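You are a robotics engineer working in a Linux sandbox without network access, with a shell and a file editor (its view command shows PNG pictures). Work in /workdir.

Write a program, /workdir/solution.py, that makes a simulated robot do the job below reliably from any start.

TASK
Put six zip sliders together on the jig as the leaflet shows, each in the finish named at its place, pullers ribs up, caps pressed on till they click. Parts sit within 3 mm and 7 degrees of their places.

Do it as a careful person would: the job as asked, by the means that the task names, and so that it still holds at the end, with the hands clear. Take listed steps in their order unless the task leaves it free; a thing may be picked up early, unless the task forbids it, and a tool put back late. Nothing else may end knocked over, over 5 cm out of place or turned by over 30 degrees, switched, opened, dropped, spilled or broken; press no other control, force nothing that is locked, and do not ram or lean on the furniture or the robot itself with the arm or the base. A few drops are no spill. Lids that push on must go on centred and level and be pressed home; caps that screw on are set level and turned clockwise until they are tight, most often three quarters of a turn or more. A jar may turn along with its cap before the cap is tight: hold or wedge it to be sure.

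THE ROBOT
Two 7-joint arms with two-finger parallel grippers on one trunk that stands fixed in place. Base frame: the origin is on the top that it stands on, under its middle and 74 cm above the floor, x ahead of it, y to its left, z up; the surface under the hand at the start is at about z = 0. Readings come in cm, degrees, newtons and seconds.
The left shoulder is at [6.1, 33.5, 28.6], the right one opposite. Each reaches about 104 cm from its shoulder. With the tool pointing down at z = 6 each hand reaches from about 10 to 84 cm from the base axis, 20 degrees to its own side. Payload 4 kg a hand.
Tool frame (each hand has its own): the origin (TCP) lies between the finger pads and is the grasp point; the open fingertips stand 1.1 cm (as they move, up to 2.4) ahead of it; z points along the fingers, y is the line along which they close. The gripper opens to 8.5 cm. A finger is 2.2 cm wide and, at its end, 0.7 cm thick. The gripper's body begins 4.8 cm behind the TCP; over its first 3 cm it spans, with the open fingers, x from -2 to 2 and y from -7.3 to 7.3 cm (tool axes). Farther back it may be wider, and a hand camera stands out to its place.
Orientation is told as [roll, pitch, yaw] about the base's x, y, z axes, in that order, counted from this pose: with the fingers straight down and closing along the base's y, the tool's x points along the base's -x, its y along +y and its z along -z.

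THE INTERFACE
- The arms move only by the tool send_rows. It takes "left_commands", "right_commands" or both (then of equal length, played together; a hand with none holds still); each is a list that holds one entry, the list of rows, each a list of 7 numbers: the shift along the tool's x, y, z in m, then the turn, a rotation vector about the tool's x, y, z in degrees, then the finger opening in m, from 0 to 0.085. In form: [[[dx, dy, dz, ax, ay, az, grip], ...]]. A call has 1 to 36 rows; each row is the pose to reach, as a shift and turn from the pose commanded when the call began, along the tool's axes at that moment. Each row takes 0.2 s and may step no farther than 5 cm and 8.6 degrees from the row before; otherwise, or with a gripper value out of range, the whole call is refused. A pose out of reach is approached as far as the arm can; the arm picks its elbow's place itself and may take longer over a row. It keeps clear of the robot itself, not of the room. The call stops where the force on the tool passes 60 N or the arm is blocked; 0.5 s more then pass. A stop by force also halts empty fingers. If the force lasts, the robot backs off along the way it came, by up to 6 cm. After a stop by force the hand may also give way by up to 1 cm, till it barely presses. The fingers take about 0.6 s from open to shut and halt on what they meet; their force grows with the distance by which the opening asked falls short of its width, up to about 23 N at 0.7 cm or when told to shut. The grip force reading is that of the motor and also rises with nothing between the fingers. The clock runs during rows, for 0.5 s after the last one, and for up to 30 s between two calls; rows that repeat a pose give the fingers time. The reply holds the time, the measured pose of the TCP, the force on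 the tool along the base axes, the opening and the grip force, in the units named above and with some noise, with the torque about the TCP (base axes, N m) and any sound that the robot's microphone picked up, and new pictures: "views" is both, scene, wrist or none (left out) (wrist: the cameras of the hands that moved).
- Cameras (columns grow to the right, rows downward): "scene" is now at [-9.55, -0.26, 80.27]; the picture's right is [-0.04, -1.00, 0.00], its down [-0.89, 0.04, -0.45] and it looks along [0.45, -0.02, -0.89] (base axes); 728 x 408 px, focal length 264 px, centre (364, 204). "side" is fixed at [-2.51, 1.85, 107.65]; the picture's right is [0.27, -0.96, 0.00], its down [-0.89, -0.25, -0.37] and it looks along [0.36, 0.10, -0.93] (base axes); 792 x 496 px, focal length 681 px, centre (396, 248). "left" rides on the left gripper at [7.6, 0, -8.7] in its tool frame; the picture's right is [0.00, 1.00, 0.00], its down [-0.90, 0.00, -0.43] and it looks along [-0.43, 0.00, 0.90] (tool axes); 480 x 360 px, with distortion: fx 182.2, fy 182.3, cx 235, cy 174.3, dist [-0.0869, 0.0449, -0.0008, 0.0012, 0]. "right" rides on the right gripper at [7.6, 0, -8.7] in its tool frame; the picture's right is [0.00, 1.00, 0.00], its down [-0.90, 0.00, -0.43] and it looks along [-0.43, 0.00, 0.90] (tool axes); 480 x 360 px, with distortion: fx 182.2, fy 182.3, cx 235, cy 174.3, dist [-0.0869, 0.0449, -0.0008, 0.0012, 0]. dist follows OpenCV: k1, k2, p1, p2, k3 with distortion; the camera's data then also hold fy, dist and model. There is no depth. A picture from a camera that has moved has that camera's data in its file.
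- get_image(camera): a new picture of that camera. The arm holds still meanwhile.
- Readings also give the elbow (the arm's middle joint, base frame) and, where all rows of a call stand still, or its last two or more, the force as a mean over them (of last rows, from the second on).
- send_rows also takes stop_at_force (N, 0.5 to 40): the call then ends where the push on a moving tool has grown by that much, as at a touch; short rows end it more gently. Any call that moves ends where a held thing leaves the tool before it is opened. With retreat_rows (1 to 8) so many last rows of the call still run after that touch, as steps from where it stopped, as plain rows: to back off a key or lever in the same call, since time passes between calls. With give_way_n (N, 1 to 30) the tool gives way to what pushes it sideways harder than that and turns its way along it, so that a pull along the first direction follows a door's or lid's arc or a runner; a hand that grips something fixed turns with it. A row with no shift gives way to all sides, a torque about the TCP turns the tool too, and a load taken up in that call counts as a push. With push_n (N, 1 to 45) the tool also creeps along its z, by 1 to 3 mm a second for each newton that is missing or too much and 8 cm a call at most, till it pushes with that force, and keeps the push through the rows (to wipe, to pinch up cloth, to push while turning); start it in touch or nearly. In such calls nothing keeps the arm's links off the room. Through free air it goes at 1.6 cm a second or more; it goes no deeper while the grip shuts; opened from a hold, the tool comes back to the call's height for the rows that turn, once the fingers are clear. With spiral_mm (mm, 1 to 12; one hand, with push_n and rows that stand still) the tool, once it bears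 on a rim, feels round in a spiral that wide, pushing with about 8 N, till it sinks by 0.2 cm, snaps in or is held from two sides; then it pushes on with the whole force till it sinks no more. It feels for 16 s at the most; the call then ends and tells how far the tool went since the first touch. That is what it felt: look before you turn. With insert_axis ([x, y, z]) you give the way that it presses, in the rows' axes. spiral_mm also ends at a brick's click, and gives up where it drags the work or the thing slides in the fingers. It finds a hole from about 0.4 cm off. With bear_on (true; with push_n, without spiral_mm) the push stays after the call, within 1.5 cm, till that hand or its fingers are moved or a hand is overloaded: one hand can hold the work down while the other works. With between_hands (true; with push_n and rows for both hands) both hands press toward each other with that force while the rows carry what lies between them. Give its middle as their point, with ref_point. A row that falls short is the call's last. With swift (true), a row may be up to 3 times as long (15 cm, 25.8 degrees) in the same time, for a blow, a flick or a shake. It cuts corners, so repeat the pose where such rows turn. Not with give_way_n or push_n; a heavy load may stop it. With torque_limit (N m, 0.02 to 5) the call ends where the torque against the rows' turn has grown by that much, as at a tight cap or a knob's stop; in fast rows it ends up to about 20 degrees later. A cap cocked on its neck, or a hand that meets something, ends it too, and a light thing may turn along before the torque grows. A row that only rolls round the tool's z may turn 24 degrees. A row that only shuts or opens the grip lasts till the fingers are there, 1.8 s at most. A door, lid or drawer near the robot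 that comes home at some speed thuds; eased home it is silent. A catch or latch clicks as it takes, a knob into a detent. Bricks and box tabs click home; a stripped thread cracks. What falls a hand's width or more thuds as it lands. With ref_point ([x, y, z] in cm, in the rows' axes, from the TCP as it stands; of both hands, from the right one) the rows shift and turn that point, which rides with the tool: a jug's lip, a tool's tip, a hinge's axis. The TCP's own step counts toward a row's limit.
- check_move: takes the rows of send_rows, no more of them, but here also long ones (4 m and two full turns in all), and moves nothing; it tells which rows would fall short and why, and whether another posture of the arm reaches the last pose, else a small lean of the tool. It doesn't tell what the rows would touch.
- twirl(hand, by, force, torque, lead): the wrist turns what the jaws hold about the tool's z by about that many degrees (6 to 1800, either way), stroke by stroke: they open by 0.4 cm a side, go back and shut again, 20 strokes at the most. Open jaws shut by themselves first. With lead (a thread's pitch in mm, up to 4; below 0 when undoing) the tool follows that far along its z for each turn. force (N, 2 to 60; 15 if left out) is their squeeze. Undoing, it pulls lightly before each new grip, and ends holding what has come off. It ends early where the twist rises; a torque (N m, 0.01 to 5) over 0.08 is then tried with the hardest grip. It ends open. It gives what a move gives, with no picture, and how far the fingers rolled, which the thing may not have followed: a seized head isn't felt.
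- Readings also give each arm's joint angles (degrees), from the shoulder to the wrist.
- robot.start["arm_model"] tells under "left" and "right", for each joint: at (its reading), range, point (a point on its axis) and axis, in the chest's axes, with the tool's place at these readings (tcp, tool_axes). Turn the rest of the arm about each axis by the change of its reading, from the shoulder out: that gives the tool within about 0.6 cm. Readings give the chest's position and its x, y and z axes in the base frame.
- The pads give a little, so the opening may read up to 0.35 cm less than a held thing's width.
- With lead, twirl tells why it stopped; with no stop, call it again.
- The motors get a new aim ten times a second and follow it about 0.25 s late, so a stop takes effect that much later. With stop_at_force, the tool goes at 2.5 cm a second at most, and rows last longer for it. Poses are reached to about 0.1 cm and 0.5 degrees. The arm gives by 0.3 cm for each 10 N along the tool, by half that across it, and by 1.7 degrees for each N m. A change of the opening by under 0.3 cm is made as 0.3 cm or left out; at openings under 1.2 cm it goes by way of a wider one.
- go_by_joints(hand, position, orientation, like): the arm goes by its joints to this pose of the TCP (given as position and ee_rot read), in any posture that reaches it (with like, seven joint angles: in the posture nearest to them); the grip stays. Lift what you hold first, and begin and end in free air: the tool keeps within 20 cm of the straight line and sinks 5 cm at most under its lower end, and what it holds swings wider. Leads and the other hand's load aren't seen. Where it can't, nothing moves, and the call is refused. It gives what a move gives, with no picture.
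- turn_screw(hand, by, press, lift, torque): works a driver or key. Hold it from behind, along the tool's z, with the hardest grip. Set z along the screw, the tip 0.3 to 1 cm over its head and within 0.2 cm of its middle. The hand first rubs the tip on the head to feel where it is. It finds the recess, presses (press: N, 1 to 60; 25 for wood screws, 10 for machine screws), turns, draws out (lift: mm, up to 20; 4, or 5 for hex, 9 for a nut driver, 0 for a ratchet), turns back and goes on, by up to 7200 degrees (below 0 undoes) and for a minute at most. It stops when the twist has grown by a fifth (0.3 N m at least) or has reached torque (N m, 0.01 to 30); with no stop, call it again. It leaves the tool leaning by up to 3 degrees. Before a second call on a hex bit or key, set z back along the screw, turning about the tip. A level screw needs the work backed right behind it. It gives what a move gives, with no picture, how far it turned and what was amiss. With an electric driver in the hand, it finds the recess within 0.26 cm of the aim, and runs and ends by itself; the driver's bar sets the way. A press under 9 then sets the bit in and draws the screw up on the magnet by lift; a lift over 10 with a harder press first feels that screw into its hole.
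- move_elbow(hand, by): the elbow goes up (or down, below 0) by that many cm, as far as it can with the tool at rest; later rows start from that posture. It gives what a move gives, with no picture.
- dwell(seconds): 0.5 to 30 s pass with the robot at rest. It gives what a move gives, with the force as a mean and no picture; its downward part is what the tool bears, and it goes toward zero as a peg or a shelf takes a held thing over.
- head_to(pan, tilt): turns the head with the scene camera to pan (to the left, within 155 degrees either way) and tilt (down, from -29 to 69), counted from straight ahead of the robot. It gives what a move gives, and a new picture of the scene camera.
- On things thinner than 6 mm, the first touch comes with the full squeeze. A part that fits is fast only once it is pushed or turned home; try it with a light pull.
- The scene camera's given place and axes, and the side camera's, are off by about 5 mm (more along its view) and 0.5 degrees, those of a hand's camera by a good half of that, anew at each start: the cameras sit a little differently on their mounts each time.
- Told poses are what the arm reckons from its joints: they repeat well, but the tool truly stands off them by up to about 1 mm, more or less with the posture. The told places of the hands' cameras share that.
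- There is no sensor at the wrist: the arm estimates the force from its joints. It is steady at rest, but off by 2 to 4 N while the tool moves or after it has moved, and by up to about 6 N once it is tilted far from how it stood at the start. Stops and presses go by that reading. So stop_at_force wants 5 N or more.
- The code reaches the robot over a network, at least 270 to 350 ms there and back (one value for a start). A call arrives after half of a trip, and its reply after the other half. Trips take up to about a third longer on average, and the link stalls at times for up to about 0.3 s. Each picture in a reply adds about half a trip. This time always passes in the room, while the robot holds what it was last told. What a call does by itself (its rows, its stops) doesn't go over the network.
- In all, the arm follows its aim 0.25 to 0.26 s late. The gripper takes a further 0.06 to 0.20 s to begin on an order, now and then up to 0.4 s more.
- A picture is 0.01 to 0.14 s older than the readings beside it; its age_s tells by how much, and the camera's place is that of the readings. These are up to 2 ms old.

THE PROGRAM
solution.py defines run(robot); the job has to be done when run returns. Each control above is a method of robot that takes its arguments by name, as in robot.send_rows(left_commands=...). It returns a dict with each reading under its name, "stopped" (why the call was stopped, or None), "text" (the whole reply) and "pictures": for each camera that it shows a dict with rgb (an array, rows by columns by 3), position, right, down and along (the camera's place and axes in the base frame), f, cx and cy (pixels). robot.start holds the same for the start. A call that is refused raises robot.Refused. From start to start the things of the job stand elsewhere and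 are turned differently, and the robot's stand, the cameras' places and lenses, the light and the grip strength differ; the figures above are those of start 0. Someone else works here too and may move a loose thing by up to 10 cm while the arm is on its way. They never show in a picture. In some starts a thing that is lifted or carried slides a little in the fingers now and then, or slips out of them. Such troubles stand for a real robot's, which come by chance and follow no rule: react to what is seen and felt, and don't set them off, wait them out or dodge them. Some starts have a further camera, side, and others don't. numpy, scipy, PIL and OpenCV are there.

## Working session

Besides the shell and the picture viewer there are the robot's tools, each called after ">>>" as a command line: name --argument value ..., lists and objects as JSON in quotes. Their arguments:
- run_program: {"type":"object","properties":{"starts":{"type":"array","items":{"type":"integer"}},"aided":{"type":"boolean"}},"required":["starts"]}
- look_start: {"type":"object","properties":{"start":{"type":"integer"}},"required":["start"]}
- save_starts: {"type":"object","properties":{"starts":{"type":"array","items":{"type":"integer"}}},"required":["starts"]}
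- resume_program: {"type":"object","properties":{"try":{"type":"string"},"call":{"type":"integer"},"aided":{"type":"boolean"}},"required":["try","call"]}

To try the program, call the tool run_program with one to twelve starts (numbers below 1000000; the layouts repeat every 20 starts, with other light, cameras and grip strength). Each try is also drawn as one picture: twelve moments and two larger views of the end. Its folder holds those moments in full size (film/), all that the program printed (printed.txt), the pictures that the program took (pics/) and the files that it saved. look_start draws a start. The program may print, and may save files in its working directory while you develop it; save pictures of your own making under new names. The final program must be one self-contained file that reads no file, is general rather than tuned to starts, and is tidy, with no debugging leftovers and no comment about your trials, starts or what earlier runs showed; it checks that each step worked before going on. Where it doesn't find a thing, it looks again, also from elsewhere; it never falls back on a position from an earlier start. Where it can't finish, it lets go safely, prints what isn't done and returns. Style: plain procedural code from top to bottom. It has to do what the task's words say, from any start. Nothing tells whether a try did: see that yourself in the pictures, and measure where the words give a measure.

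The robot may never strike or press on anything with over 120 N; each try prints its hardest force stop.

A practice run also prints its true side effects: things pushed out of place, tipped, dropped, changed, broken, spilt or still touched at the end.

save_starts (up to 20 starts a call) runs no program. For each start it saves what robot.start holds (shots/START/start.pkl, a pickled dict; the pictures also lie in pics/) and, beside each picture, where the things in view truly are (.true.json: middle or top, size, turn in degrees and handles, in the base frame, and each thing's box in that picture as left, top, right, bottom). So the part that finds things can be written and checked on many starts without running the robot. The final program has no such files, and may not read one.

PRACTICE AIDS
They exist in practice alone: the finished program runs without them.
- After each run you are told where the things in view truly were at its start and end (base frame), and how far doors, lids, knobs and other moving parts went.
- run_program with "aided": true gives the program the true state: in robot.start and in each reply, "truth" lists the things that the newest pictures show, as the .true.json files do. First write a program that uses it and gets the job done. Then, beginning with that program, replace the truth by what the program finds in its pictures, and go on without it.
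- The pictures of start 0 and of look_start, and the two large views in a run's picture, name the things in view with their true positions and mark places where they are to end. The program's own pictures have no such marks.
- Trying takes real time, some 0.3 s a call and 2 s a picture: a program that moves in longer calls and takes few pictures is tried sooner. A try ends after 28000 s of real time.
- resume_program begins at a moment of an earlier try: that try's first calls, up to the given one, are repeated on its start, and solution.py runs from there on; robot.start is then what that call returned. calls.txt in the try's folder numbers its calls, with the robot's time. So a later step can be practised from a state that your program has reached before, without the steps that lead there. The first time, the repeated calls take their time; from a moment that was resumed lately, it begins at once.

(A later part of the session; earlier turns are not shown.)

>>> run_program --starts '[60,73,74,81,84,85,92,96,98,89]' --aided true

```text
start 60: the program ran to its end; ended at 1894 s after 797 calls; force stops 0; side effects: none; picture: runs/026_start60/film.png
truly, at the start (base frame, cm): gold slider body middle [51.5, 31.7, 1.3], turned 59.0 degrees; gold slider puller middle [44.5, 11.2, 1.9], turned -93.0 degrees; black slider body middle [31.9, 42.3, 0.8], turned 123.0 degrees; black slider puller middle [44.5, -9.6, 1.9], turned -92.0 degrees; silver slider body middle [45.3, 35.2, 1.7], turned -96.0 degrees; silver slider puller middle [44.5, 16.6, 1.9], turned -88.0 degrees; black slider body middle [44.9, 27.1, 1.7], turned -39.0 degrees; black slider puller middle [44.5, 6.2, 1.9], turned -89.0 degrees; silver slider body middle [22.2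, 34.7, 1.7], turned 118.0 degrees; silver slider puller middle [44.5, -4.1, 1.9], turned -87.0 degrees; gold slider body middle [39.6, 41.1, 0.8], turned -130.0 degrees; gold slider puller middle [44.5, 0.9, 1.9], turned -91.0 degrees; gold slider cap middle [43.6, -21.4, 1.3], turned -47.0 degrees; black slider cap middle [25.3, -28.1, 1.3], turned -160.0 degrees; silver slider cap middle [41.8, -30.6, 0.4], turned 96.0 degrees; black slider cap middle [39.8, -22.0, 1.3], turned -3.0 degrees
truly, at the end (base frame, cm): gold slider body middle [31.0, -10.5, 2.7], turned -90.0 degrees; gold slider puller middle [33.7, 17.5, 3.2], turned -89.0 degrees; black slider body middle [31.0, 0.7, 2.7], turned -91.0 degrees; black slider puller middle [33.7, 0.7, 3.2], turned -90.0 degrees; silver slider body middle [31.0, 6.4, 2.7], turned -92.0 degrees; silver slider puller middle [33.6, 6.4, 3.2], turned -92.0 degrees; black slider body middle [30.9, 11.9, 2.7], turned -89.0 degrees; black slider puller middle [33.6, 11.9, 3.2], turned -90.0 degrees; silver slider body middle [31.1, -4.9, 2.7], turned -90.0 degrees; silver slider puller middle [33.7, -4.9, 3.2], turned -90.0 degrees; gold slider body middle [31.0, 17.5, 2.7], turned -90.0 degrees; gold slider puller middle [33.7, -10.5, 3.2], turned -91.0 degrees; gold slider cap middle [30.8, 17.5, 3.4], turned -90.0 degrees; black slider cap middle [30.8, 0.7, 3.4], turned 89.0 degrees; silver slider cap middle [30.8, -4.9, 3.4], turned 90.0 degrees; black slider cap middle [30.6, 11.9, 3.4], turned -89.0 degrees
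.01, -0.0] y-29 t0]
PLAN t1702 c705 4 silver cap [27.28, -7.59, 2.3] y151 t0 right w0.9 o2.0 cost 1.8 lean 0 FIT
  holder [0.01 0.07 0.  ] [0.39 0.55 0.45]
  seat p264 body [-0.01, -0.03, 0.0] [-0.0, -0.0, -0.5] s4.9 [0.74, 0.67, 0.55] T[s [0.04, -0.06, -0.0] y0 t0]
  seat p264 puller [0.03, -0.08, -0.0] [-0.1, 1.2, -1.0] s10.6 [0.71, 0.67, 0.64] T[s [-0.01, 0.01, 0.06] y0 t0]
  check 0.05 [0.7]
  shut c712 [27.22, -7.59, 4.48] F [1.4, -0.4, -1.7] w 0.92 
  set (0, 0) 0.14 c719 [30.86, -4.87, 5.72] F [-0.3, 0.7, 0.8] w 0.92 
  press 0.30: 0.09 c724 [30.86, -4.75, 6.3] F [-1.5, -0.3, 11.7] w 0.0 
  !! call 725 ['heard: snap']
  press 0.70: 0.01 c725 [30.84, -4.79, 6.22] F [-2.4, -1.5, 17.6] w 0.0 SNAP
PLAN t1748 c726 5 gold cap [46.11, -27.73, 1.32] y-178 t0 right w0.9 o2.5 cost 2.7 lean 0 FIT
  holder [ 0.02 -0.01 -0.  ] [0.51 0.31 0.35]
  seat p268 body [-0.02, 0.05, 0.0] [0.0, -0.0, 2.8] s5.7 [0.65, 0.73, 0.52] T[g [0.04, -0.07, -0.0] y0 t0]
  seat p268 puller [0.09, -0.0, -0.0] [-0.0, 2.5, 0.0] s10.9 [0.73, 0.66, 0.72] T[g [0.02, -0.03, 0.06] y0 t0]
  check 0.06 [0.77]
  shut c733 [46.15, -27.66, 3.57] F [1.8, -0.8, -0.8] w 0.92 
  STRESS drop gold cap [40.88, -24.47, 4.51] y-128 t0
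lost gold cap [40.1, -24.0, 3.6]
  examine p275 [40.0, -24.7] gold cap [40.28, -24.14, 1.33] y60 t0 flat s3.8 tr2.1 [0.81, 0.64, 0.74] [1.5, -0.4] 
PLAN t1795 c746 5 gold cap [40.28, -24.14, 1.33] y60 t0 right w0.9 o2.5 cost 0.2 lean 0 FIT
  check 0.04 [0.82]
  shut c750 [40.3, -24.12, 3.61] F [0.4, 0.8, 0.0] w 0.92 
  STRESS drop gold cap [34.51, -20.53, 4.31] y35 t0
lost gold cap [33.0, -19.6, 3.6]
  examine p282 [33.0, -20.3] gold cap [33.35, -19.83, 1.31] y35 t0 flat s2.0 tr1.1 [0.62, 0.68, 0.7] [1.5, -0.3] 
PLAN t1833 c763 5 gold cap [33.35, -19.83, 1.31] y35 t0 right w0.9 o2.5 cost 0.1 lean 0 FIT
  check 0.12 [0.56]
  shut c767 [33.35, -19.82, 3.5] F [0.5, -0.1, -0.4] w 0.92 
  set (0, 0) 0.50 c773 [30.85, -10.47, 6.09] F [0.3, -0.2, 10.1] w 0.92 
  set (0.2, 0) 0.56 c777 [31.08, -10.45, 6.15] F [0.3, -1.9, 13.7] w 0.92 
  set (-0.2, 0) 0.55 c781 [30.66, -10.44, 6.14] F [0.2, -1.8, 12.3] w 0.92 
  set (0, 0.15) 0.57 c785 [30.77, -10.29, 6.16] F [0.7, -0.8, 12.6] w 0.92 
  set (0, -0.15) 0.45 c789 [30.9, -10.5, 6.04] F [0.1, 1.6, 7.8] w 0.92 
  press 0.30: 0.10 c794 [30.88, -10.49, 6.31] F [0.4, -0.8, 10.5] w 0.0 
  !! call 795 ['heard: snap']
  press 0.70: -0.03 c795 [30.86, -10.5, 6.18] F [-0.1, -2.1, 19.6] w 0.0 SNAP
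END t 1889.6 calls 796 pictures 284 cpu 84 MB 332

start 73: the program crashed; ended at 387 s after 145 calls; force stops 0; side effects: none; picture: runs/026_start73/film.png
truly, at the start (base frame, cm): gold slider body middle [34.5, 11.1, 1.7], turned -78.0 degrees; gold slider puller middle [44.5, -3.8, 1.9], turned -93.0 degrees; black slider body middle [32.4, 27.8, 0.8], turned 103.0 degrees; black slider puller middle [44.5, -24.6, 1.9], turned -92.0 degrees; silver slider body middle [47.1, 17.9, 1.7], turned -103.0 degrees; silver slider puller middle [44.5, 1.6, 1.9], turned -88.0 degrees; black slider body middle [42.0, 11.1, 1.7], turned -92.0 degrees; black slider puller middle [44.5, -8.9, 1.9], turned -89.0 degrees; silver slider body middle [23.9, 11.5, 1.7], turned -154.0 degrees; silver slider puller middle [44.5, -19.2, 1.9], turned -87.0 degrees; gold slider body middle [32.6, 16.2, 1.7], turned -166.0 degrees; gold slider puller middle [44.5, -14.1, 1.9], turned -91.0 degrees; gold slider cap middle [42.0, -34.1, 1.3], turned -83.0 degrees; black slider cap middle [28.4, -43.6, 1.3], turned -142.0 degrees; silver slider cap middle [35.6, -45.8, 0.4], turned 23.0 degrees; black slider cap middle [39.5, -37.2, 1.3], turned 19.0 degrees
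truly, at the end (base frame, cm): gold slider body middle [31.0, 2.5, 2.7], turned -90.0 degrees; gold slider puller middle [38.8, 4.3, 1.6], turned -130.0 degrees; black slider body middle [32.4, 27.8, 0.8], turned 103.0 degrees; black slider puller middle [44.5, -24.6, 1.9], turned -92.0 degrees; silver slider body middle [47.1, 17.9, 1.7], turned -103.0 degrees; silver slider puller middle [44.5, 1.6, 1.9], turned -88.0 degrees; black slider body middle [42.0, 11.1, 1.7], turned -92.0 degrees; black slider puller middle [44.5, -8.8, 1.9], turned -89.0 degrees; silver slider body middle [23.9, 11.5, 1.7], turned -154.0 degrees; silver slider puller middle [44.5, -19.2, 1.9], turned -87.0 degrees; gold slider body middle [32.6, 16.2, 1.7], turned -167.0 degrees; gold slider puller middle [43.9, -9.9, 2.2], turned -89.0 degrees; gold slider cap middle [42.0, -34.1, 1.3], turned -83.0 degrees; black slider cap middle [28.4, -43.6, 1.3], turned -142.0 degrees; silver slider cap middle [35.6, -45.8, 0.4], turned 23.0 degrees; black slider cap middle [39.5, -37.2, 1.3], turned 19.0 degrees
.82, 4.39] F [-0.9, 2.6, 0.0] w 1.68 
  STRESS drop gold puller [39.04, 6.19, 5.7] y0 t0
lost gold puller [37.7, 5.3, 4.7]
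  examine p79 [36.9, 5.7] gold puller [38.77, 4.37, 1.5] y-42 t15 LEAN s6.7 tr1.6 [0.54, 0.8, 0.67] [1.7, -0.5] T[g [0.03, -0.07, 0.1] y-40 t15]
PLAN t345 c128 0 gold puller [44.46, -14.1, 1.9] y-2 t0 left w1.7 o3.3 cost 8.6 lean 15 FIT
  check 0.09 [0.67]
  shut c132 [44.9, -14.12, 4.39] F [-0.6, 1.4, 1.2] w 1.68 
  STRESS drop gold puller [44.0, -10.76, 3.79] y-1 t0
lost gold puller [43.8, -9.0, 3.3]
  examine p86 [42.3, 1.7] gold puller [38.91, 4.37, 2.04] y-40 t0 flat s3.8 tr0.9 [0.49, 0.38, 0.57] [1.6, -0.3] T[g [-0.11, -0.07, -0.44] y-40 t15]
END t 386.9 calls 145 pictures 87 cpu 30 MB 329
Traceback (most recent call last):
  File "solution.py", line 1666, in run
    assemble(job)
    ~~~~~~~~^^^^^
  File "solution.py", line 1650, in assemble
    work_on(job, place, kind)
    ~~~~~~~^^^^^^^^^^^^^^^^^^
  File "solution.py", line 1587, in work_on
    fit_on(job, part, plan, place)
    ~~~~~~^^^^^^^^^^^^^^^^^^^^^^^^
  File "solution.py", line 1526, in fit_on
    if not take(job, part, plan) or not {"body": slide_body, "puller": lay_puller, "cap": set_cap}[part.kind](job, part, plan, place):
                                        ~~~~~~~~~~~~~~~~~~~~~~~~~~~~~~~~~~~~~~~~~~~~~~~~~~~~~~~~~~~~~~~~~~~~~^^^^^^^^^^^^^^^^^^^^^^^^
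  File "solution.py", line 1440, in lay_puller
    if not carry(job, plan, shifted(seat, z=1.3) @ part.grip):
           ~~~~~^^^^^^^^^^^^^^^^^^^^^^^^^^^^^^^^^^^^^^^^^^^^^
  File "solution.py", line 1366, in carry
    if not still_held(job, plan, way):
           ~~~~~~~~~~^^^^^^^^^^^^^^^^
  File "solution.py", line 1343, in still_held
    lose(job, part, apply(at, undo(part.grip, SHAPES[part.kind].middle)))
    ~~~~^^^^^^^^^^^^^^^^^^^^^^^^^^^^^^^^^^^^^^^^^^^^^^^^^^^^^^^^^^^^^^^^^
  File "solution.py", line 1007, in lose
    doubts = examine(job, [near for strength, near in sorted(spots, key=lambda pair: -pair[0]) if strength > 0.005], 0.45, 3)
  File "solution.py", line 979, in examine
    again += [middle_of(found)] * (apart(middle_of(found), spots[0]) > 2.5)
             ~~~~~~~~~~~~~~~~~~~^~~~~~~~~~~~~~~~~~~~~~~~~~~~~~~~~~~~~~~~~~~
TypeError: can't multiply sequence by non-int of type 'numpy.bool'

start 74: the program crashed; ended at 1021 s after 393 calls; force stops 0; side effects: none; picture: runs/026_start74/film.png
truly, at the start (base frame, cm): gold slider body middle [23.0, 29.2, 1.7], turned -20.0 degrees; gold slider puller middle [44.5, 11.2, 1.9], turned -93.0 degrees; black slider body middle [40.3, 41.7, 0.8], turned -91.0 degrees; black slider puller middle [44.5, -9.6, 1.9], turned -92.0 degrees; silver slider body middle [33.5, 26.9, 1.7], turned 9.0 degrees; silver slider puller middle [44.5, 16.6, 1.9], turned -88.0 degrees; black slider body middle [40.8, 30.4, 1.7], turned 133.0 degrees; black slider puller middle [44.5, 6.2, 1.9], turned -89.0 degrees; silver slider body middle [48.2, 33.5, 1.7], turned 50.0 degrees; silver slider puller middle [44.5, -4.1, 1.9], turned -87.0 degrees; gold slider body middle [28.1, 39.3, 0.8], turned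 -46.0 degrees; gold slider puller middle [44.5, 0.9, 1.9], turned -91.0 degrees; gold slider cap middle [43.8, -20.4, 1.3], turned 95.0 degrees; black slider cap middle [21.6, -22.8, 1.3], turned 91.0 degrees; silver slider cap middle [32.5, -26.1, 1.3], turned 82.0 degrees; black slider cap middle [29.6, -17.1, 1.3], turned 132.0 degrees
truly, at the end (base frame, cm): gold slider body middle [31.1, -10.5, 2.7], turned -90.0 degrees; gold slider puller middle [33.6, 17.6, 3.2], turned -90.0 degrees; black slider body middle [31.0, 0.7, 2.7], turned -90.0 degrees; black slider puller middle [44.5, -9.6, 1.9], turned -92.0 degrees; silver slider body middle [31.0, -4.9, 2.7], turned -90.0 degrees; silver slider puller middle [37.9, 6.7, 2.3], turned -109.0 degrees; black slider body middle [31.0, 11.9, 2.7], turned -90.0 degrees; black slider puller middle [33.7, 12.0, 3.2], turned -91.0 degrees; silver slider body middle [31.0, 6.4, 2.7], turned -91.0 degrees; silver slider puller middle [44.5, -4.1, 1.9], turned -87.0 degrees; gold slider body middle [31.0, 17.5, 2.7], turned -90.0 degrees; gold slider puller middle [44.5, 0.9, 1.9], turned -91.0 degrees; gold slider cap middle [43.8, -20.4, 1.3], turned 95.0 degrees; black slider cap middle [21.6, -22.8, 1.3], turned 91.0 degrees; silver slider cap middle [32.5, -26.1, 1.3], turned 82.0 degrees; black slider cap middle [29.6, -17.1, 1.3], turned 132.0 degrees
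heck 0.03 [0.71]
  shut c377 [44.26, 12.1, 4.39] F [1.6, -1.0, 0.5] w 1.67 
  STRESS drop silver puller [38.37, 6.38, 5.22] y1 t0
lost silver puller [36.8, 6.4, 4.7]
  jig share [0.51 0.79 0.24]
  examine p168 [37.4, 5.2] None
  examine p168 [36.6, 8.6] black puller [33.84, 11.58, 3.63] y-1 t0 flat s3.6 tr1.0 [0.33, 0.59, 0.39] [0.1, -0.6] T[b [-0.14, 0.42, -0.43] y-1 t0]
  examine p171 [36.8, 6.4] None
  examine p171 [39.4, 6.4] None
  examine p171 [38.7, 8.2] None
  examine p171 [36.8, 9.0] black puller [33.85, 11.93, 3.5] y-1 t15 LEAN s3.0 tr0.8 [0.44, 0.54, 0.37] [0.1, -0.6] T[b [-0.15, 0.07, -0.3] y-1 t0]
END t 1020.5 calls 393 pictures 172 cpu 66 MB 328
Traceback (most recent call last):
  File "solution.py", line 1666, in run
    assemble(job)
    ~~~~~~~~^^^^^
  File "solution.py", line 1650, in assemble
    work_on(job, place, kind)
    ~~~~~~~^^^^^^^^^^^^^^^^^^
  File "solution.py", line 1587, in work_on
    fit_on(job, part, plan, place)
    ~~~~~~^^^^^^^^^^^^^^^^^^^^^^^^
  File "solution.py", line 1526, in fit_on
    if not take(job, part, plan) or not {"body": slide_body, "puller": lay_puller, "cap": set_cap}[part.kind](job, part, plan, place):
                                        ~~~~~~~~~~~~~~~~~~~~~~~~~~~~~~~~~~~~~~~~~~~~~~~~~~~~~~~~~~~~~~~~~~~~~^^^^^^^^^^^^^^^^^^^^^^^^
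  File "solution.py", line 1440, in lay_puller
    if not carry(job, plan, shifted(seat, z=1.3) @ part.grip):
           ~~~~~^^^^^^^^^^^^^^^^^^^^^^^^^^^^^^^^^^^^^^^^^^^^^
  File "solution.py", line 1366, in carry
    if not still_held(job, plan, way):
           ~~~~~~~~~~^^^^^^^^^^^^^^^^
  File "solution.py", line 1343, in still_held
    lose(job, part, apply(at, undo(part.grip, SHAPES[part.kind].middle)))
    ~~~~^^^^^^^^^^^^^^^^^^^^^^^^^^^^^^^^^^^^^^^^^^^^^^^^^^^^^^^^^^^^^^^^^
  File "solution.py", line 1008, in lose
    doubts += examine(job, [spot + (x, y, 0) for x, y in [(0, 0), *2.6 * COMPASS]], 0.0, 1)
              ~~~~~~~^^^^^^^^^^^^^^^^^^^^^^^^^^^^^^^^^^^^^^^^^^^^^^^^^^^^^^^^^^^^^^^^^^^^^^
  File "solution.py", line 979, in examine
    again += [middle_of(found)] * (apart(middle_of(found), spots[0]) > 2.5)
             ~~~~~~~~~~~~~~~~~~~^~~~~~~~~~~~~~~~~~~~~~~~~~~~~~~~~~~~~~~~~~~
TypeError: can't multiply sequence by non-int of type 'numpy.bool'

start 81: the program crashed; ended at 1685 s after 631 calls; force stops 0; side effects: none; picture: runs/026_start81/film.png
truly, at the start (base frame, cm): gold slider body middle [18.6, 29.1, 1.7], turned 82.0 degrees; gold slider puller middle [39.5, 6.2, 1.9], turned -93.0 degrees; black slider body middle [29.0, 37.6, 0.8], turned -144.0 degrees; black slider puller middle [39.5, -14.6, 1.9], turned -92.0 degrees; silver slider body middle [22.3, 22.4, 1.7], turned -179.0 degrees; silver slider puller middle [39.5, 11.6, 1.9], turned -88.0 degrees; black slider body middle [38.4, 32.2, 1.5], turned 118.0 degrees; black slider puller middle [39.5, 1.2, 1.9], turned -89.0 degrees; silver slider body middle [26.6, 22.7, 1.7], turned 177.0 degrees; silver slider puller middle [39.5, -9.1, 1.9], turned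 -87.0 degrees; gold slider body middle [31.8, 28.5, 1.7], turned -105.0 degrees; gold slider puller middle [39.5, -4.1, 1.9], turned -91.0 degrees; gold slider cap middle [37.0, -24.1, 1.3], turned -83.0 degrees; black slider cap middle [15.0, -34.5, 0.4], turned -22.0 degrees; silver slider cap middle [30.1, -32.0, 1.3], turned 73.0 degrees; black slider cap middle [29.5, -24.1, 1.3], turned -79.0 degrees
truly, at the end (base frame, cm): gold slider body middle [26.1, -15.5, 2.7], turned -90.0 degrees; gold slider puller middle [28.6, 12.5, 3.2], turned -90.0 degrees; black slider body middle [26.0, 6.9, 2.7], turned -91.0 degrees; black slider puller middle [28.6, -4.3, 3.2], turned -90.0 degrees; silver slider body middle [26.0, 1.3, 2.7], turned -90.0 degrees; silver slider puller middle [28.6, 1.3, 3.2], turned -90.0 degrees; black slider body middle [26.0, -4.3, 2.7], turned -90.0 degrees; black slider puller middle [28.7, 7.0, 3.2], turned -91.0 degrees; silver slider body middle [26.1, -9.9, 2.7], turned -90.0 degrees; silver slider puller middle [28.8, -9.8, 3.2], turned -90.0 degrees; gold slider body middle [26.0, 12.5, 2.7], turned -90.0 degrees; gold slider puller middle [28.7, -15.5, 3.2], turned -90.0 degrees; gold slider cap middle [37.0, -24.1, 1.3], turned -83.0 degrees; black slider cap middle [15.0, -34.5, 0.4], turned -22.0 degrees; silver slider cap middle [30.1, -32.0, 1.3], turned 73.0 degrees; black slider cap middle [25.7, 6.9, 3.4], turned 89.0 degrees
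] None
  examine p247 [28.0, 15.3] None
  examine p247 [30.8, 15.3] None
  examine p250 [44.3, 31.4] None
  examine p253 [16.2, -34.7] None
  examine p256 [31.4, -5.9] None
  examine p256 [28.1, -7.1] None
  examine p256 [30.9, -7.1] None
  examine p256 [30.9, -1.5] None
  examine p259 [19.7, -18.3] None
  examine p259 [19.7, -15.5] None
  examine p259 [19.6, -19.5] None
  examine p262 [19.7, -12.7] None
  examine p262 [19.7, -9.9] silver cap [20.08, -9.93, 2.3] y96 t0 flat s2.8 tr0.9 [0.69, 0.59, 0.32] [-0.0, 0.4] 
END t 1684.9 calls 631 pictures 263 cpu 126 MB 398
Traceback (most recent call last):
  File "solution.py", line 1666, in run
    assemble(job)
    ~~~~~~~~^^^^^
  File "solution.py", line 1650, in assemble
    work_on(job, place, kind)
    ~~~~~~~^^^^^^^^^^^^^^^^^^
  File "solution.py", line 1587, in work_on
    fit_on(job, part, plan, place)
    ~~~~~~^^^^^^^^^^^^^^^^^^^^^^^^
  File "solution.py", line 1526, in fit_on
    if not take(job, part, plan) or not {"body": slide_body, "puller": lay_puller, "cap": set_cap}[part.kind](job, part, plan, place):
                                        ~~~~~~~~~~~~~~~~~~~~~~~~~~~~~~~~~~~~~~~~~~~~~~~~~~~~~~~~~~~~~~~~~~~~~^^^^^^^^^^^^^^^^^^^^^^^^
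  File "solution.py", line 1456, in set_cap
    if not carry(job, plan, shifted(before, z=0.3)):
           ~~~~~^^^^^^^^^^^^^^^^^^^^^^^^^^^^^^^^^^^
  File "solution.py", line 1366, in carry
    if not still_held(job, plan, way):
           ~~~~~~~~~~^^^^^^^^^^^^^^^^
  File "solution.py", line 1343, in still_held
    lose(job, part, apply(at, undo(part.grip, SHAPES[part.kind].middle)))
    ~~~~^^^^^^^^^^^^^^^^^^^^^^^^^^^^^^^^^^^^^^^^^^^^^^^^^^^^^^^^^^^^^^^^^
  File "solution.py", line 1010, in lose
    take_stock(job, survey(job), doubts)
    ~~~~~~~~~~^^^^^^^^^^^^^^^^^^^^^^^^^^
  File "solution.py", line 993, in take_stock
    doubts += examine(job, [spot for _, spot in spots], 0.35, 12 if job.rounds else 6)
              ~~~~~~~^^^^^^^^^^^^^^^^^^^^^^^^^^^^^^^^^^^^^^^^^^^^^^^^^^^^^^^^^^^^^^^^^
  File "solution.py", line 979, in examine
    again += [middle_of(found)] * (apart(middle_of(found), spots[0]) > 2.5)
             ~~~~~~~~~~~~~~~~~~~^~~~~~~~~~~~~~~~~~~~~~~~~~~~~~~~~~~~~~~~~~~
TypeError: can't multiply sequence by non-int of type 'numpy.bool'

start 84: the program crashed; ended at 202 s after 69 calls; force stops 0; side effects: none; picture: runs/026_start84/film.png
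truly, at the start (base frame, cm): gold slider body middle [47.6, 20.4, 1.7], turned 35.0 degrees; gold slider puller middle [44.5, 1.2, 1.9], turned -93.0 degrees; black slider body middle [25.9, 23.7, 1.7], turned -9.0 degrees; black slider puller middle [44.5, -19.6, 1.9], turned -92.0 degrees; silver slider body middle [46.7, 25.1, 1.7], turned 95.0 degrees; silver slider puller middle [44.5, 6.6, 1.9], turned -88.0 degrees; black slider body middle [41.2, 19.3, 1.7], turned 12.0 degrees; black slider puller middle [44.5, -3.9, 1.9], turned -89.0 degrees; silver slider body middle [28.9, 16.4, 1.7], turned -27.0 degrees; silver slider puller middle [44.5, -14.2, 1.9], turned -87.0 degrees; gold slider body middle [36.9, 32.6, 0.8], turned -67.0 degrees; gold slider puller middle [44.5, -9.1, 1.9], turned -91.0 degrees; gold slider cap middle [45.1, -31.8, 1.3], turned -110.0 degrees; black slider cap middle [23.7, -33.6, 1.3], turned -14.0 degrees; silver slider cap middle [38.4, -35.6, 1.3], turned -145.0 degrees; black slider cap middle [34.5, -29.1, 1.3], turned -79.0 degrees
truly, at the end (base frame, cm): gold slider body middle [47.6, 20.4, 1.7], turned 35.0 degrees; gold slider puller middle [44.5, 1.2, 1.9], turned -93.0 degrees; black slider body middle [25.9, 23.7, 1.7], turned -9.0 degrees; black slider puller middle [44.5, -19.6, 1.9], turned -92.0 degrees; silver slider body middle [46.7, 25.1, 1.7], turned 95.0 degrees; silver slider puller middle [44.5, 6.6, 1.9], turned -88.0 degrees; black slider body middle [41.2, 19.3, 1.7], turned 12.0 degrees; black slider puller middle [44.5, -3.9, 1.9], turned -89.0 degrees; silver slider body middle [28.9, 16.4, 1.7], turned -27.0 degrees; silver slider puller middle [44.5, -14.2, 1.9], turned -87.0 degrees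; gold slider body middle [36.9, 32.6, 0.8], turned -67.0 degrees; gold slider puller middle [44.5, -9.1, 1.9], turned -91.0 degrees; gold slider cap middle [45.1, -31.8, 1.3], turned -110.0 degrees; black slider cap middle [23.7, -33.6, 1.3], turned -14.0 degrees; silver slider cap middle [38.4, -35.6, 1.3], turned -145.0 degrees; black slider cap middle [34.5, -29.1, 1.3], turned -79.0 degrees
0.2] T[s [0.05, -0.06, 0.02] y-175 t0]
  examine p19 [47.0, 21.7] gold body [47.56, 20.46, 1.68] y125 t0 flat s9.9 tr2.7 [0.76, 0.77, 0.71] [1.7, -0.6] T[g [0.04, -0.06, 0.02] y125 t0]
  examine p22 [26.0, 24.7] black body [25.88, 23.7, 1.7] y81 t0 flat s9.4 tr3.1 [0.87, 0.78, 0.89] [0.1, -1.1] T[b [0.02, 0.0, -0.0] y81 t0]
  examine p25 [41.0, 20.7] black body [41.17, 19.36, 1.68] y102 t0 flat s9.8 tr3.2 [0.86, 0.73, 0.84] [0.1, -1.2] T[b [0.03, -0.06, 0.02] y102 t0]
  examine p28 [29.5, 17.6] silver body [28.87, 16.41, 1.67] y63 t0 flat s8.3 tr2.3 [0.72, 0.74, 0.73] [0.1, 0.2] T[s [0.03, -0.01, 0.03] y63 t0]
  examine p31 [46.8, 6.9] silver puller [44.54, 6.67, 1.9] y2 t0 flat s11.5 tr2.7 [0.73, 0.69, 0.77] [0.1, 0.4] T[s [-0.04, -0.07, 0.0] y2 t0]
  examine p34 [43.0, 1.7] gold puller [44.51, 1.2, 1.95] y-3 t0 flat s8.4 tr2.0 [0.7, 0.71, 0.64] [1.7, -0.3] T[g [-0.01, 0.0, -0.05] y-3 t0]
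  examine p37 [43.4, -3.7] black puller [44.51, -3.78, 1.95] y1 t0 flat s11.0 tr2.7 [0.67, 0.68, 0.68] [0.1, -0.9] T[b [-0.01, -0.12, -0.05] y1 t0]
  examine p40 [43.3, -8.9] gold puller [44.53, -9.11, 1.92] y-1 t0 flat s8.1 tr1.9 [0.59, 0.62, 0.66] [1.6, -0.3] T[g [-0.03, 0.01, -0.02] y-1 t0]
  examine p43 [42.9, -14.1] silver puller [44.55, -14.07, 1.88] y3 t0 flat s13.0 tr2.8 [0.69, 0.7, 0.72] [0.1, 0.4] T[s [-0.05, -0.13, 0.02] y3 t0]
  examine p46 [47.0, -20.3] black puller [44.55, -19.5, 1.91] y-2 t0 flat s9.3 tr2.6 [0.7, 0.72, 0.62] [0.1, -0.9] T[b [-0.05, -0.1, -0.01] y-2 t0]
  examine p49 [21.2, -22.7] silver cap [20.86, -22.72, 0.91] y154 t39 LEAN s1.6 tr0.9 [0.47, 0.66, 0.47] [0.1, 0.2] 
END t 201.3 calls 69 pictures 50 cpu 18 MB 328
Traceback (most recent call last):
  File "solution.py", line 1666, in run
    assemble(job)
    ~~~~~~~~^^^^^
  File "solution.py", line 1640, in assemble
    take_stock(job, views)
    ~~~~~~~~~~^^^^^^^^^^^^
  File "solution.py", line 989, in take_stock
    doubts = [*doubts, *examine(job, plain, 0.9, 30)]
                        ~~~~~~~^^^^^^^^^^^^^^^^^^^^^
  File "solution.py", line 979, in examine
    again += [middle_of(found)] * (apart(middle_of(found), spots[0]) > 2.5)
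             ~~~~~~~~~~~~~~~~~~~^~~~~~~~~~~~~~~~~~~~~~~~~~~~~~~~~~~~~~~~~~~
TypeError: can't multiply sequence by non-int of type 'numpy.bool'

start 85: the program ran to its end; ended at 2728 s after 1082 calls; force stops 0; side effects: none; picture: runs/026_start85/film.png
truly, at the start (base frame, cm): gold slider body middle [18.9, 29.2, 1.7], turned -162.0 degrees; gold slider puller middle [39.5, 16.2, 1.9], turned -93.0 degrees; black slider body middle [26.7, 46.9, 0.8], turned 1.0 degrees; black slider puller middle [39.5, -4.6, 1.9], turned -92.0 degrees; silver slider body middle [18.9, 43.1, 0.8], turned -73.0 degrees; silver slider puller middle [39.5, 21.6, 1.9], turned -88.0 degrees; black slider body middle [37.0, 31.1, 1.7], turned -92.0 degrees; black slider puller middle [39.5, 11.1, 1.9], turned -89.0 degrees; silver slider body middle [42.5, 38.3, 1.7], turned 4.0 degrees; silver slider puller middle [39.5, 0.8, 1.9], turned -87.0 degrees; gold slider body middle [34.4, 45.6, 0.8], turned 47.0 degrees; gold slider puller middle [39.5, 5.9, 1.9], turned -91.0 degrees; gold slider cap middle [32.6, -14.5, 1.3], turned 128.0 degrees; black slider cap middle [14.9, -24.9, 0.5], turned 14.0 degrees; silver slider cap middle [29.5, -20.3, 1.3], turned -93.0 degrees; black slider cap middle [26.9, -15.5, 1.3], turned 52.0 degrees
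truly, at the end (base frame, cm): gold slider body middle [26.1, 22.6, 2.7], turned -90.0 degrees; gold slider puller middle [28.7, 22.7, 3.2], turned -90.0 degrees; black slider body middle [26.1, 5.8, 2.7], turned -90.0 degrees; black slider puller middle [28.7, 5.9, 3.2], turned -91.0 degrees; silver slider body middle [26.1, 0.2, 2.7], turned -90.0 degrees; silver slider puller middle [28.7, 11.4, 3.2], turned -90.0 degrees; black slider body middle [26.0, 17.0, 2.7], turned -90.0 degrees; black slider puller middle [28.7, 16.9, 3.2], turned -89.0 degrees; silver slider body middle [26.1, 11.4, 2.7], turned -90.0 degrees; silver slider puller middle [28.8, 0.3, 3.2], turned -90.0 degrees; gold slider body middle [26.1, -5.4, 2.7], turned -90.0 degrees; gold slider puller middle [28.7, -5.4, 3.2], turned -90.0 degrees; gold slider cap middle [25.8, 22.6, 3.4], turned 91.0 degrees; black slider cap middle [14.9, -24.9, 0.5], turned 14.0 degrees; silver slider cap middle [25.9, 11.4, 3.4], turned -91.0 degrees; black slider cap middle [25.8, 17.0, 3.4], turned 91.0 degrees
01, 0.01, 0.0] y1 t0]
PLAN t2567 c1008 1 black cap [22.21, 16.99, 2.3] y-180 t0 right w0.9 o2.5 cost 1.6 lean 0 FIT
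  holder [ 0.07  0.01 -0.  ] [0.31 0.4  0.36]
  seat p404 body [-0.01, 0.08, -0.0] [-0.0, -0.0, 0.2] s3.4 [0.54, 0.44, 0.55] T[b [0.04, -0.03, 0.0] y0 t0]
  seat p404 puller [-0.01, -0.01, 0.01] [-0.4, 0.6, 2.1] s6.7 [0.57, 0.43, 0.55] T[b [0.02, -0.08, 0.05] y1 t0]
  check 0.06 [0.69]
  shut c1016 [22.22, 16.96, 4.54] F [2.1, -1.2, -1.1] w 0.91 
  set (0, 0) 0.46 c1023 [25.86, 17.06, 6.1] F [0.7, -1.9, 5.8] w 0.91 
  press 0.30: 0.12 c1028 [25.82, 17.09, 6.33] F [2.0, -1.7, 6.8] w 0.0 
  !! call 1029 ['heard: snap']
  press 0.70: 0.00 c1029 [25.84, 17.09, 6.21] F [1.4, -3.9, 12.3] w 0.0 SNAP
PLAN t2618 c1030 2 silver cap [29.52, -20.27, 1.3] y-2 t0 right w0.9 o2.5 cost 0.6 lean 0 FIT
  holder [ 0.08  0.03 -0.  ] [0.37 0.56 0.45]
  seat p408 body [-0.01, 0.03, -0.0] [-0.0, 0.0, 1.1] s4.4 [0.65, 0.71, 0.6] T[s [0.03, -0.1, 0.0] y1 t0]
  seat p408 puller [-0.03, 0.02, -0.0] [-1.6, 1.1, 1.4] s9.4 [0.66, 0.55, 0.65] T[s [0.03, -0.11, 0.06] y1 t0]
  check 0.06 [0.55]
  shut c1037 [29.56, -20.25, 3.52] F [2.0, 0.0, -0.1] w 0.91 
  STRESS drop silver cap [27.36, -17.59, 3.86] y-2 t0
lost silver cap [26.4, -16.3, 3.6]
  elbow right [94.1, 38.3, 66.7, 110.0, -34.3, 70.7, -72.1]
  !! call 1046 right [26.68, -5.86, 14.93] aim [26.7, -5.8, 15.0] None ['right hand out of reach, approached as far as the arm can: row 1']
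  elbow now [52.8, 24.8, 2.9, 108.6, -3.7, 58.7, -107.6]
  examine p415 [26.5, -17.1] silver cap [26.98, -17.05, 1.3] y-2 t0 flat s3.0 tr1.7 [0.68, 0.66, 0.42] [0.0, 0.3] T[s [0.02, -0.05, 0.0] y-3 t0]
PLAN t2670 c1051 2 silver cap [26.98, -17.05, 1.3] y-2 t0 right w0.9 o2.5 cost 0.9 lean 0 FIT
  check 0.04 [0.56]
  shut c1055 [26.95, -17.03, 3.49] F [2.1, 0.2, -1.2] w 0.91 
  set (0, 0) 0.48 c1062 [25.8, 11.44, 6.07] F [1.3, -2.4, 7.8] w 0.91 
  set (0.2, 0) 0.55 c1066 [26.02, 11.44, 6.14] F [1.1, -0.6, 8.3] w 0.91 
  set (-0.2, 0) 0.54 c1070 [25.64, 11.44, 6.13] F [0.1, -2.9, 9.2] w 0.91 
  set (0, 0.15) 0.47 c1074 [25.77, 11.49, 6.06] F [1.6, -3.6, 7.4] w 0.91 
  press 0.30: 0.12 c1079 [25.84, 11.48, 6.33] F [0.9, -2.6, 9.6] w 0.0 
  !! call 1080 ['heard: snap']
  press 0.70: 0.01 c1080 [25.81, 11.47, 6.22] F [-0.1, -4.4, 14.2] w 0.0 SNAP
END t 2723.9 calls 1081 pictures 417 cpu 148 MB 404
Not done: the black cap at place 4 from the left.
Not done: the silver cap at place 5 from the left.
Not done: the gold cap at place 6 from the left.

start 92: the program crashed; ended at 1044 s after 403 calls; force stops 0; side effects: none; picture: runs/026_start92/film.png
truly, at the start (base frame, cm): gold slider body middle [19.7, 5.1, 1.4], turned -125.0 degrees; gold slider puller middle [44.5, 11.2, 1.9], turned -93.0 degrees; black slider body middle [29.3, 41.9, 0.8], turned 116.0 degrees; black slider puller middle [44.5, -9.6, 1.9], turned -92.0 degrees; silver slider body middle [46.3, 30.1, 1.7], turned 10.0 degrees; silver slider puller middle [44.5, 16.6, 1.9], turned -88.0 degrees; black slider body middle [27.4, 26.0, 1.7], turned 117.0 degrees; black slider puller middle [44.5, 6.2, 1.9], turned -89.0 degrees; silver slider body middle [19.7, 12.3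, 0.8], turned -171.0 degrees; silver slider puller middle [44.5, -4.1, 1.9], turned -87.0 degrees; gold slider body middle [35.0, 42.4, 0.8], turned 115.0 degrees; gold slider puller middle [44.5, 0.9, 1.9], turned -91.0 degrees; gold slider cap middle [40.8, -20.7, 1.3], turned -156.0 degrees; black slider cap middle [30.0, -26.8, 1.3], turned -153.0 degrees; silver slider cap middle [34.7, -30.6, 0.4], turned -6.0 degrees; black slider cap middle [35.9, -21.5, 1.3], turned -65.0 degrees
truly, at the end (base frame, cm): gold slider body middle [31.0, 17.5, 2.7], turned -90.0 degrees; gold slider puller middle [33.6, 17.6, 3.2], turned -90.0 degrees; black slider body middle [31.0, 0.7, 2.7], turned -90.0 degrees; black slider puller middle [44.6, -3.7, 2.2], turned -91.0 degrees; silver slider body middle [31.0, 6.3, 2.7], turned -90.0 degrees; silver slider puller middle [33.6, 6.4, 3.2], turned -91.0 degrees; black slider body middle [31.0, 11.9, 2.7], turned -90.0 degrees; black slider puller middle [33.7, 11.9, 3.2], turned -89.0 degrees; silver slider body middle [31.0, -4.9, 2.7], turned -90.0 degrees; silver slider puller middle [44.6, -4.2, 1.9], turned -86.0 degrees; gold slider body middle [31.1, -10.5, 2.7], turned -90.0 degrees; gold slider puller middle [44.5, 0.9, 1.9], turned -91.0 degrees; gold slider cap middle [30.7, 17.5, 3.4], turned 90.0 degrees; black slider cap middle [30.0, -26.8, 1.3], turned -153.0 degrees; silver slider cap middle [34.7, -30.6, 0.4], turned -6.0 degrees; black slider cap middle [35.9, -21.5, 1.3], turned -65.0 degrees
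 p156 puller [0.0, 0.04, 0.03] [0.9, 0.1, -0.5] s8.7 [0.64, 0.68, 0.49] T[s [-0.02, -0.06, 0.02] y-1 t0]
  holder [0.02 0.01 0.  ] [0.51 0.48 0.49]
  seat p156 body [0.01, -0.01, 0.0] [-0.0, -0.0, -0.7] s4.9 [0.84, 0.4, 0.69] T[s [-0.03, -0.12, -0.0] y0 t0]
PLAN t958 c370 3 black puller [44.56, -9.52, 1.93] y-2 t0 left w1.7 o3.3 cost 6.8 lean 15 FIT
  check 0.03 [0.66]
  shut c374 [44.47, -9.49, 4.19] F [1.4, -0.4, 0.5] w 1.68 
  STRESS drop black puller [44.55, -4.29, 3.8] y-2 t0
lost black puller [44.6, -2.6, 3.5]
  examine p163 [44.6, -2.6] None
  examine p163 [47.2, -2.6] black puller [45.92, -3.46, 2.0] y-1 t0 flat s4.0 tr1.0 [0.41, 0.42, 0.36] [0.1, -0.9] T[b [-1.42, -0.04, 0.2] y-1 t0]
PLAN t996 c387 3 black puller [45.92, -3.46, 2.0] y-1 t0 left w1.5 o3.1 cost 26.1 lean 17 stop [44.63, 16.65, 2.23] y-1 t17
  check 0.09 [0.48]
  shut c391 [44.98, -2.71, 4.79] F [-0.2, -2.1, 9.9] w 0.53 
  again p167 [45.9, -3.5] None
lost black puller [45.9, -3.5, 2.0]
  examine p173 [45.9, -3.5] None
  examine p173 [48.5, -3.5] black puller [46.04, -3.67, 2.0] y-0 t0 flat s2.4 tr0.7 [0.3, 0.27, 0.42] [0.1, -0.9] T[b [-1.44, -0.03, 0.2] y-1 t0]
END t 1043.3 calls 403 pictures 174 cpu 71 MB 406
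Traceback (most recent call last):
  File "solution.py", line 1666, in run
    assemble(job)
    ~~~~~~~~^^^^^
  File "solution.py", line 1650, in assemble
    work_on(job, place, kind)
    ~~~~~~~^^^^^^^^^^^^^^^^^^
  File "solution.py", line 1582, in work_on
    if take(job, part, plan) and carry(job, plan, shifted(plan.stop, z=0.9)):
       ~~~~^^^^^^^^^^^^^^^^^
  File "solution.py", line 1299, in take
    look_again(job, part, hand)
    ~~~~~~~~~~^^^^^^^^^^^^^^^^^
  File "solution.py", line 1025, in look_again
    lose(job, part, middle_of(part))
    ~~~~^^^^^^^^^^^^^^^^^^^^^^^^^^^^
  File "solution.py", line 1008, in lose
    doubts += examine(job, [spot + (x, y, 0) for x, y in [(0, 0), *2.6 * COMPASS]], 0.0, 1)
              ~~~~~~~^^^^^^^^^^^^^^^^^^^^^^^^^^^^^^^^^^^^^^^^^^^^^^^^^^^^^^^^^^^^^^^^^^^^^^
  File "solution.py", line 979, in examine
    again += [middle_of(found)] * (apart(middle_of(found), spots[0]) > 2.5)
             ~~~~~~~~~~~~~~~~~~~^~~~~~~~~~~~~~~~~~~~~~~~~~~~~~~~~~~~~~~~~~~
TypeError: can't multiply sequence by non-int of type 'numpy.bool'

start 96: the program crashed; ended at 1126 s after 424 calls; force stops 0; side effects: none; picture: runs/026_start96/film.png
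truly, at the start (base frame, cm): gold slider body middle [46.9, 36.0, 1.7], turned 81.0 degrees; gold slider puller middle [44.5, 11.2, 1.9], turned -93.0 degrees; black slider body middle [25.6, 40.8, 0.8], turned 7.0 degrees; black slider puller middle [44.5, -9.6, 1.9], turned -92.0 degrees; silver slider body middle [26.1, 24.8, 1.7], turned -58.0 degrees; silver slider puller middle [44.5, 16.6, 1.9], turned -88.0 degrees; black slider body middle [19.6, 22.3, 1.4], turned 71.0 degrees; black slider puller middle [44.5, 6.2, 1.9], turned -89.0 degrees; silver slider body middle [43.1, 26.4, 1.7], turned 11.0 degrees; silver slider puller middle [44.5, -4.1, 1.9], turned -87.0 degrees; gold slider body middle [34.8, 34.3, 1.7], turned 80.0 degrees; gold slider puller middle [44.5, 0.9, 1.9], turned -91.0 degrees; gold slider cap middle [44.8, -21.3, 1.3], turned 111.0 degrees; black slider cap middle [26.5, -32.7, 0.4], turned 39.0 degrees; silver slider cap middle [34.9, -28.3, 1.3], turned 53.0 degrees; black slider cap middle [34.5, -19.1, 1.3], turned -79.0 degrees
truly, at the end (base frame, cm): gold slider body middle [31.1, -10.5, 2.7], turned -90.0 degrees; gold slider puller middle [33.6, -10.4, 3.2], turned -90.0 degrees; black slider body middle [31.1, 0.7, 2.7], turned -90.0 degrees; black slider puller middle [33.7, 0.8, 3.2], turned -91.0 degrees; silver slider body middle [31.0, 6.3, 2.7], turned -91.0 degrees; silver slider puller middle [37.6, -4.8, 2.6], turned -110.0 degrees; black slider body middle [31.0, 11.9, 2.7], turned -90.0 degrees; black slider puller middle [33.7, 11.9, 3.2], turned -89.0 degrees; silver slider body middle [31.1, -4.9, 2.7], turned -90.0 degrees; silver slider puller middle [33.7, 6.4, 3.2], turned -92.0 degrees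; gold slider body middle [31.0, 17.5, 2.7], turned -91.0 degrees; gold slider puller middle [33.7, 17.6, 3.2], turned -90.0 degrees; gold slider cap middle [30.8, 17.5, 3.4], turned 88.0 degrees; black slider cap middle [26.5, -32.7, 0.4], turned 39.0 degrees; silver slider cap middle [34.9, -28.3, 1.3], turned 53.0 degrees; black slider cap middle [34.5, -19.1, 1.3], turned -79.0 degrees
silver puller [44.74, 8.99, 1.9] y-6 t0 left w1.7 o3.3 cost 7.0 lean 15 FIT
  check 0.04 [0.71]
  shut c407 [44.54, 9.02, 4.18] F [-1.6, 0.2, -0.1] w 1.68 
  STRESS drop silver puller [38.35, -4.8, 4.95] y0 t0
lost silver puller [36.8, -4.8, 4.9]
  jig share [0.7  0.35 0.33]
  examine p174 [37.5, -6.6] None
  examine p174 [37.1, -3.8] None
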